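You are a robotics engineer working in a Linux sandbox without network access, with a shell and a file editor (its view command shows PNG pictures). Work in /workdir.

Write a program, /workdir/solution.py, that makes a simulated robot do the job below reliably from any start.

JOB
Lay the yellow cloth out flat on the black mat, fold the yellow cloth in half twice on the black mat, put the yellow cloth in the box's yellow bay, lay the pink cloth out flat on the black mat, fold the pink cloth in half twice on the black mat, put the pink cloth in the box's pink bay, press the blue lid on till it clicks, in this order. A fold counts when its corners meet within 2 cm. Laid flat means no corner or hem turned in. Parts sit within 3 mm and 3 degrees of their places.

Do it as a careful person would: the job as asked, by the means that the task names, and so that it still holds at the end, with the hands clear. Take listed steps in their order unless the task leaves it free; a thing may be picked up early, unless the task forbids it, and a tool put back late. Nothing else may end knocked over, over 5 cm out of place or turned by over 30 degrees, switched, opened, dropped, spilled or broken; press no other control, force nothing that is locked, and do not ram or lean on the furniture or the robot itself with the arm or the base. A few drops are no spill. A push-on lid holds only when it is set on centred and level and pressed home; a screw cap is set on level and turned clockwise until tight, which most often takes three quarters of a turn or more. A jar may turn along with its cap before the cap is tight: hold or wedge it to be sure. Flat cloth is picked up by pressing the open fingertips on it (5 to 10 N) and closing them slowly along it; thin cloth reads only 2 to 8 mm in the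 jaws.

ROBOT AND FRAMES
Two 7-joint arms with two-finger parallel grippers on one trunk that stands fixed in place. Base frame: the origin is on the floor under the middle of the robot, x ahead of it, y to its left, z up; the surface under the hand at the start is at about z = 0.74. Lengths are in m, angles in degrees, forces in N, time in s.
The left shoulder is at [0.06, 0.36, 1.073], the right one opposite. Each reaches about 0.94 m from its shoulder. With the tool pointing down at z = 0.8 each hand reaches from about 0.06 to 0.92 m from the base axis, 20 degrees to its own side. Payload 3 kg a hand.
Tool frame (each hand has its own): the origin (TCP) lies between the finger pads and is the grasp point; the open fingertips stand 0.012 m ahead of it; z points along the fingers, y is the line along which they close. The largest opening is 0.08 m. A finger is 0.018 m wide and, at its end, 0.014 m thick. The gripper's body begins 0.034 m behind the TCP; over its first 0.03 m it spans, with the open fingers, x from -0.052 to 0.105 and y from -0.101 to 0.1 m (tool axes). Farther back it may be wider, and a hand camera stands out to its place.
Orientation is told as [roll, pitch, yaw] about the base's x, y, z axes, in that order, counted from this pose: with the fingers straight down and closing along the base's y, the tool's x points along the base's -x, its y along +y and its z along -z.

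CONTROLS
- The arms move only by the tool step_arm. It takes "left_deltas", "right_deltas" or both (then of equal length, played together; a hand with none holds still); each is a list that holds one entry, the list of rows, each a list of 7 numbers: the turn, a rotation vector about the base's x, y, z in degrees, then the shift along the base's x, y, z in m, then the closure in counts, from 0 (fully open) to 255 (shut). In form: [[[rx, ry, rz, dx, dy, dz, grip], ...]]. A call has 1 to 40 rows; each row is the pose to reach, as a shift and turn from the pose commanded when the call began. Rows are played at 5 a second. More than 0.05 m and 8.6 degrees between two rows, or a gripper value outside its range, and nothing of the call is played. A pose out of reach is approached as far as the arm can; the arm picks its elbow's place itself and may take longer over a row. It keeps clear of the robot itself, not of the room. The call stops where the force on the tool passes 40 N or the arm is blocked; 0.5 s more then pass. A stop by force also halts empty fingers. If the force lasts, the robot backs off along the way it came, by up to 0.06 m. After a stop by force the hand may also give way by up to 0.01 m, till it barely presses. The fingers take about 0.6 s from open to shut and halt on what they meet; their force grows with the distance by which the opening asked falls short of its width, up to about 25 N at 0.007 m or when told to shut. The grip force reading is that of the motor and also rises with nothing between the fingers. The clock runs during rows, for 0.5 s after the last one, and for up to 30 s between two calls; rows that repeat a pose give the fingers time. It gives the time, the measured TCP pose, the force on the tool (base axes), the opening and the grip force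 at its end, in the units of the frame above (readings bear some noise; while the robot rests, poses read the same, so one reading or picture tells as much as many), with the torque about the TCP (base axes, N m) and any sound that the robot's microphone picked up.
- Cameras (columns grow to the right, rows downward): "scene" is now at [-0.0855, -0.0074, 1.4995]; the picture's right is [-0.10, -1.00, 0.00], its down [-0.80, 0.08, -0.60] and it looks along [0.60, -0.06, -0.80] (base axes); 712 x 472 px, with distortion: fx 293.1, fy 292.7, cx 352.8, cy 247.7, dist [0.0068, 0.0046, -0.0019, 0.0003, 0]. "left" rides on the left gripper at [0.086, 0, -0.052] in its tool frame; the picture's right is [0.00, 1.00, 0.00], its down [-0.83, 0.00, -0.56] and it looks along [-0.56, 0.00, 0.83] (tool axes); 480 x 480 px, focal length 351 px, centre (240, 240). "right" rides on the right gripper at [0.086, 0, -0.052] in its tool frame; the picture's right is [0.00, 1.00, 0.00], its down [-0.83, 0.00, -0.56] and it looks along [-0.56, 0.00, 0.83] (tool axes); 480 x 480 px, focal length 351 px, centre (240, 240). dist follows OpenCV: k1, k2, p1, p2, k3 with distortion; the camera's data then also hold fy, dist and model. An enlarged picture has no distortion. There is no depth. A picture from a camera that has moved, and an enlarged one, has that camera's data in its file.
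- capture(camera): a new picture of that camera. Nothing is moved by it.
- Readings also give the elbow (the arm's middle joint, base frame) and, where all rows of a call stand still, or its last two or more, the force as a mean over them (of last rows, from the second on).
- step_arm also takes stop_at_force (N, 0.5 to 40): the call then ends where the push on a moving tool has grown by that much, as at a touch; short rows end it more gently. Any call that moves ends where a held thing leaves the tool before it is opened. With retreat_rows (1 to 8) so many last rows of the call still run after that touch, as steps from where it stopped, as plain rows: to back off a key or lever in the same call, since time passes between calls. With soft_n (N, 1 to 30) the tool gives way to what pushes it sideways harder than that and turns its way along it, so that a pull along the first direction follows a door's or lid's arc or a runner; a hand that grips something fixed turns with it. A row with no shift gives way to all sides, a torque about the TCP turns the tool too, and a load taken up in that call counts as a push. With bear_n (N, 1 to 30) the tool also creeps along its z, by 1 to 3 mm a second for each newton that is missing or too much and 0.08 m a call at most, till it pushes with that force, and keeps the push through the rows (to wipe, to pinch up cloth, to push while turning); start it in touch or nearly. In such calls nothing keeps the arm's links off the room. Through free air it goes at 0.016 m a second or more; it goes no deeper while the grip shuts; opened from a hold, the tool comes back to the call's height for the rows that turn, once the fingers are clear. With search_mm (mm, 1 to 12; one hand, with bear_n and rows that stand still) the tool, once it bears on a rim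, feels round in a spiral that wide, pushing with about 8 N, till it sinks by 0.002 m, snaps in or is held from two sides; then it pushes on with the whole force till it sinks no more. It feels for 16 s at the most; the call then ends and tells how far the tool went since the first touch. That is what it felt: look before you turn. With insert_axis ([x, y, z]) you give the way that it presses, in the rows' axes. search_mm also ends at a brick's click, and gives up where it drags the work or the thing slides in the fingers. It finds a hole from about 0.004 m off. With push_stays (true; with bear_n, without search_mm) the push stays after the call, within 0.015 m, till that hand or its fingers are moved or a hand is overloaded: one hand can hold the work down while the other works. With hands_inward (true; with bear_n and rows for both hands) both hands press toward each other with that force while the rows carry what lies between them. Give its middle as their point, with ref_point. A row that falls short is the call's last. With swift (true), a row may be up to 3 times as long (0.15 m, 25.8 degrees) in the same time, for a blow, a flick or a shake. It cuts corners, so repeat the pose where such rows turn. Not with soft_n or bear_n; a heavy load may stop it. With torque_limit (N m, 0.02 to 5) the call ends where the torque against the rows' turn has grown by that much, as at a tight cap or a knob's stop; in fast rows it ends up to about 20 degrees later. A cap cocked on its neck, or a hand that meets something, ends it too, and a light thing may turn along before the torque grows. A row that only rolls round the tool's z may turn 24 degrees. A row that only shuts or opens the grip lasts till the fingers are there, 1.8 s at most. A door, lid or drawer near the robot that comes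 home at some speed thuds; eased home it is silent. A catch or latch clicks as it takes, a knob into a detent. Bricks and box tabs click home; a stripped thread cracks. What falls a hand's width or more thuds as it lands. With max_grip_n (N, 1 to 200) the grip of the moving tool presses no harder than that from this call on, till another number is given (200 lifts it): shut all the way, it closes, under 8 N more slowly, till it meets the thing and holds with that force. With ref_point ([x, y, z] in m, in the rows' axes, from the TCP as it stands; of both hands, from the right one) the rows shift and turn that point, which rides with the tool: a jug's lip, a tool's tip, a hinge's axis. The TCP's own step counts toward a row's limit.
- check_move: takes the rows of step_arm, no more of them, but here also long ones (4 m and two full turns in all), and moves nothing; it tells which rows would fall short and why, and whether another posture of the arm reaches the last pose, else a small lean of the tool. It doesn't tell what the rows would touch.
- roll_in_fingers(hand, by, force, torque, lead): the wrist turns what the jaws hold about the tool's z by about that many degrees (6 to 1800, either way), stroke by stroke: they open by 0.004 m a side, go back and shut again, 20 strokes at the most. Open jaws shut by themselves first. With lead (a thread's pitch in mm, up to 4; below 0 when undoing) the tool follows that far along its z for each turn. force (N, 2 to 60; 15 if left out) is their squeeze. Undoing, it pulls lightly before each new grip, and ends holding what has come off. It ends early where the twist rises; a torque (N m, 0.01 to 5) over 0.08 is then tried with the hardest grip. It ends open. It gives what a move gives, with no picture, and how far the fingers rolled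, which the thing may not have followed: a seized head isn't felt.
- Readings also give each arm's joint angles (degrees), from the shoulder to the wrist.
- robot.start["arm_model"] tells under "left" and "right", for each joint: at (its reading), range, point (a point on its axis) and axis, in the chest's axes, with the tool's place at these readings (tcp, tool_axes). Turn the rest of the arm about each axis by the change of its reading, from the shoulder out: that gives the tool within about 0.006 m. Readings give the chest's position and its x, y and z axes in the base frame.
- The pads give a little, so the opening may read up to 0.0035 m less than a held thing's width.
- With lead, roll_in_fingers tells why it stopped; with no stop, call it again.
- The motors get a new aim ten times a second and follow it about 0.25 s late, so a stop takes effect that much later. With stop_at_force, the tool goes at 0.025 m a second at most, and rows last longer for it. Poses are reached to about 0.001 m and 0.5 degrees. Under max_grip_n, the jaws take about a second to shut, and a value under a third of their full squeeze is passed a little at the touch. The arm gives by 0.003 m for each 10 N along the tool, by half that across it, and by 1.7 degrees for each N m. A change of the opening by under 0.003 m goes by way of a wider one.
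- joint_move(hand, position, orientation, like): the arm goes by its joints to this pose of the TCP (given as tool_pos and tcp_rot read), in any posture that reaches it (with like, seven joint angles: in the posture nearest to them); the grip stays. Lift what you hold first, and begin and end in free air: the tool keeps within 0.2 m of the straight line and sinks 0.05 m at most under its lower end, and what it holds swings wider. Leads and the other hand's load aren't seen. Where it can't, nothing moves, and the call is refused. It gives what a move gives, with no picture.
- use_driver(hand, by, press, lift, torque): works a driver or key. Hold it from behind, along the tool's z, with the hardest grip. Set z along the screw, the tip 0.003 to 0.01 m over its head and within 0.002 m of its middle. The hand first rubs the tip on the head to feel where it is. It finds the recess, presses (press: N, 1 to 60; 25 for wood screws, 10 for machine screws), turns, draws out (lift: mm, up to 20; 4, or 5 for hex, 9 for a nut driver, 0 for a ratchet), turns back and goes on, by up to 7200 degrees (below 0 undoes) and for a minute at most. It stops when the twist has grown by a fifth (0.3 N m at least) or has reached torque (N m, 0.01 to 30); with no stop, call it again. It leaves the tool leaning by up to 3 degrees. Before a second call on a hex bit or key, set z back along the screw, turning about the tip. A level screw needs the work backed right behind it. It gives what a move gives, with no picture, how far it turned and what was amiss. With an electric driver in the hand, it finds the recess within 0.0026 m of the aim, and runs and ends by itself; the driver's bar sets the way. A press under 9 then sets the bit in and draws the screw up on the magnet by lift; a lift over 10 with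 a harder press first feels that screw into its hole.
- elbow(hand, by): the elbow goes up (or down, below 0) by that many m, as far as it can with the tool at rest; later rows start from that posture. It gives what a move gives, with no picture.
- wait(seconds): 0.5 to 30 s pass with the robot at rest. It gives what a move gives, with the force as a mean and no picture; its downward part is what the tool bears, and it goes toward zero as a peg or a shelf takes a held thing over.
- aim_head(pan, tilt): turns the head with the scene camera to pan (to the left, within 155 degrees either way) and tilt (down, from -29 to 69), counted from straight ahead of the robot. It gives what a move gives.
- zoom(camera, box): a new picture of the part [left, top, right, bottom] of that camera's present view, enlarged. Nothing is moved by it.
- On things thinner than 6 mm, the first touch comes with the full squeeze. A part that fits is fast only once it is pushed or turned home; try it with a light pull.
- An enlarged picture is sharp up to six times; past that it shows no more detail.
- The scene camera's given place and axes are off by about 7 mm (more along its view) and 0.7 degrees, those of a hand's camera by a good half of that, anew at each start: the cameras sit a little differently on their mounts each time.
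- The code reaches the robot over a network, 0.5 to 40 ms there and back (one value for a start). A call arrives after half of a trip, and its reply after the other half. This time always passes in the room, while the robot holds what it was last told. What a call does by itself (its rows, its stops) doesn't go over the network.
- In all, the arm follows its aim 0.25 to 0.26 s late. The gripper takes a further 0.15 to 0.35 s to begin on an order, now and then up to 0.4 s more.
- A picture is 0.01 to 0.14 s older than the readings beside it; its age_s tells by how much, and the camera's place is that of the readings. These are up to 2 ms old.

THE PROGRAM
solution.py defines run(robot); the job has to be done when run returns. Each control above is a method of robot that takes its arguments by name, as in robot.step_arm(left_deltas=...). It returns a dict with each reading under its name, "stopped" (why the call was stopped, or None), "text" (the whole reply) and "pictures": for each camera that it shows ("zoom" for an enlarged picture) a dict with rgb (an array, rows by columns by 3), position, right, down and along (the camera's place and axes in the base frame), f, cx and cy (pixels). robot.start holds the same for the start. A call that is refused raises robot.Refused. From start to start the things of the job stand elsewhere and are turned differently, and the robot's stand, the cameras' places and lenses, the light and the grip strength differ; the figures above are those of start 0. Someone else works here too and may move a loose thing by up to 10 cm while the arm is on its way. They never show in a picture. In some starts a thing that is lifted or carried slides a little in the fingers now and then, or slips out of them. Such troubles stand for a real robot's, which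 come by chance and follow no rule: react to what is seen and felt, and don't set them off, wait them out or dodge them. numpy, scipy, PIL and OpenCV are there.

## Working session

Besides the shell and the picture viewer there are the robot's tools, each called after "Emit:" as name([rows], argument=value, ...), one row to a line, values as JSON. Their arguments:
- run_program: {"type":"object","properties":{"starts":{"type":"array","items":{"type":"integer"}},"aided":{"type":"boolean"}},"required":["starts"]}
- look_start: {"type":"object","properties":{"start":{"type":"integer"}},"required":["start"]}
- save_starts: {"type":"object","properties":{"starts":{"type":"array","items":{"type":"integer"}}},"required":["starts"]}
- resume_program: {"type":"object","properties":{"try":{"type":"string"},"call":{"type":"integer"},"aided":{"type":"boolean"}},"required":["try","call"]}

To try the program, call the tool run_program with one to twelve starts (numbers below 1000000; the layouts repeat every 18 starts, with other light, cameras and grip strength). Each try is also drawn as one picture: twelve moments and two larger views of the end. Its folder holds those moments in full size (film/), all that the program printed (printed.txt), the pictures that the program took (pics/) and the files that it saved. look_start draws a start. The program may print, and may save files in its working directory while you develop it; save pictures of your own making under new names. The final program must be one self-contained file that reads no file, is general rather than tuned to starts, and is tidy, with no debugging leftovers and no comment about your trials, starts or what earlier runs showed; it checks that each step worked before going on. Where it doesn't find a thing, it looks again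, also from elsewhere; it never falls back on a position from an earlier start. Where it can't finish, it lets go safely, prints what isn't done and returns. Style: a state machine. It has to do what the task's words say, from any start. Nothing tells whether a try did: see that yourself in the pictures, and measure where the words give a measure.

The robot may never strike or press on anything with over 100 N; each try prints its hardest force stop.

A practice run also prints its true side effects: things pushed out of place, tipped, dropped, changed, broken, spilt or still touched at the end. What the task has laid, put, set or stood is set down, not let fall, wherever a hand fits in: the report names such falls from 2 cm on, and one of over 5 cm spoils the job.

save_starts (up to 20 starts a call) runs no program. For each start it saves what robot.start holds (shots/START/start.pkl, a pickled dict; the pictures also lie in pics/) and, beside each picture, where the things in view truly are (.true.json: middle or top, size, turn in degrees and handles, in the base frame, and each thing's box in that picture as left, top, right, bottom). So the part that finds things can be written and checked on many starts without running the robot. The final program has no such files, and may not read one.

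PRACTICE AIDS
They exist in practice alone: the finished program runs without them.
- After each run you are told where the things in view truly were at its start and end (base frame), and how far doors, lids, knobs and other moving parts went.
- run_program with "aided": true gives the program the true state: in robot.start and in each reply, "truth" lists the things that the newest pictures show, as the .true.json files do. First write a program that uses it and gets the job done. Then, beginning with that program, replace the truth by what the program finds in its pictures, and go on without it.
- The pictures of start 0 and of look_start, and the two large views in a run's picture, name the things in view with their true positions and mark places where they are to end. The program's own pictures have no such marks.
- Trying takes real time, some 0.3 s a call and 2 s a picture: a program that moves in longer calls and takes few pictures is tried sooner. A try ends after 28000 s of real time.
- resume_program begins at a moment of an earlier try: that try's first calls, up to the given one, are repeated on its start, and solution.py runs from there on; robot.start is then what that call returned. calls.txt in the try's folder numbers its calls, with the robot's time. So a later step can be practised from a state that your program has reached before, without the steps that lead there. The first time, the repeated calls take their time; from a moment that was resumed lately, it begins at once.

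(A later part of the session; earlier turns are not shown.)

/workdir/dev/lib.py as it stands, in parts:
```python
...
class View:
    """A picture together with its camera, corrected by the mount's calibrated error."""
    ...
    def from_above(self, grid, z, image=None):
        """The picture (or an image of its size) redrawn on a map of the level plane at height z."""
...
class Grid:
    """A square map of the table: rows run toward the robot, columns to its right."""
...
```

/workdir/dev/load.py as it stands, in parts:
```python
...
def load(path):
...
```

```bash
cd /workdir/dev; python3 - <<'E'
import pickle, numpy as np, cv2, lib
from lib import *
ims=[]
for k in range(18):
    st=pickle.load(open(f'../shots/{k}/start.pkl','rb'))
    v=View('scene',st['pictures']['scene'],np.zeros(6))
    g=Grid((0.55,0.0),0.85,0.0035)
    im=v.from_above(g,0.745)[110:360]
    ims.append(im)
cv2.imwrite('m.png',np.vstack([np.hstack(ims[i:i+3]) for i in range(0,18,3)])[...,::-1])
E
```

```text
(no output)
```

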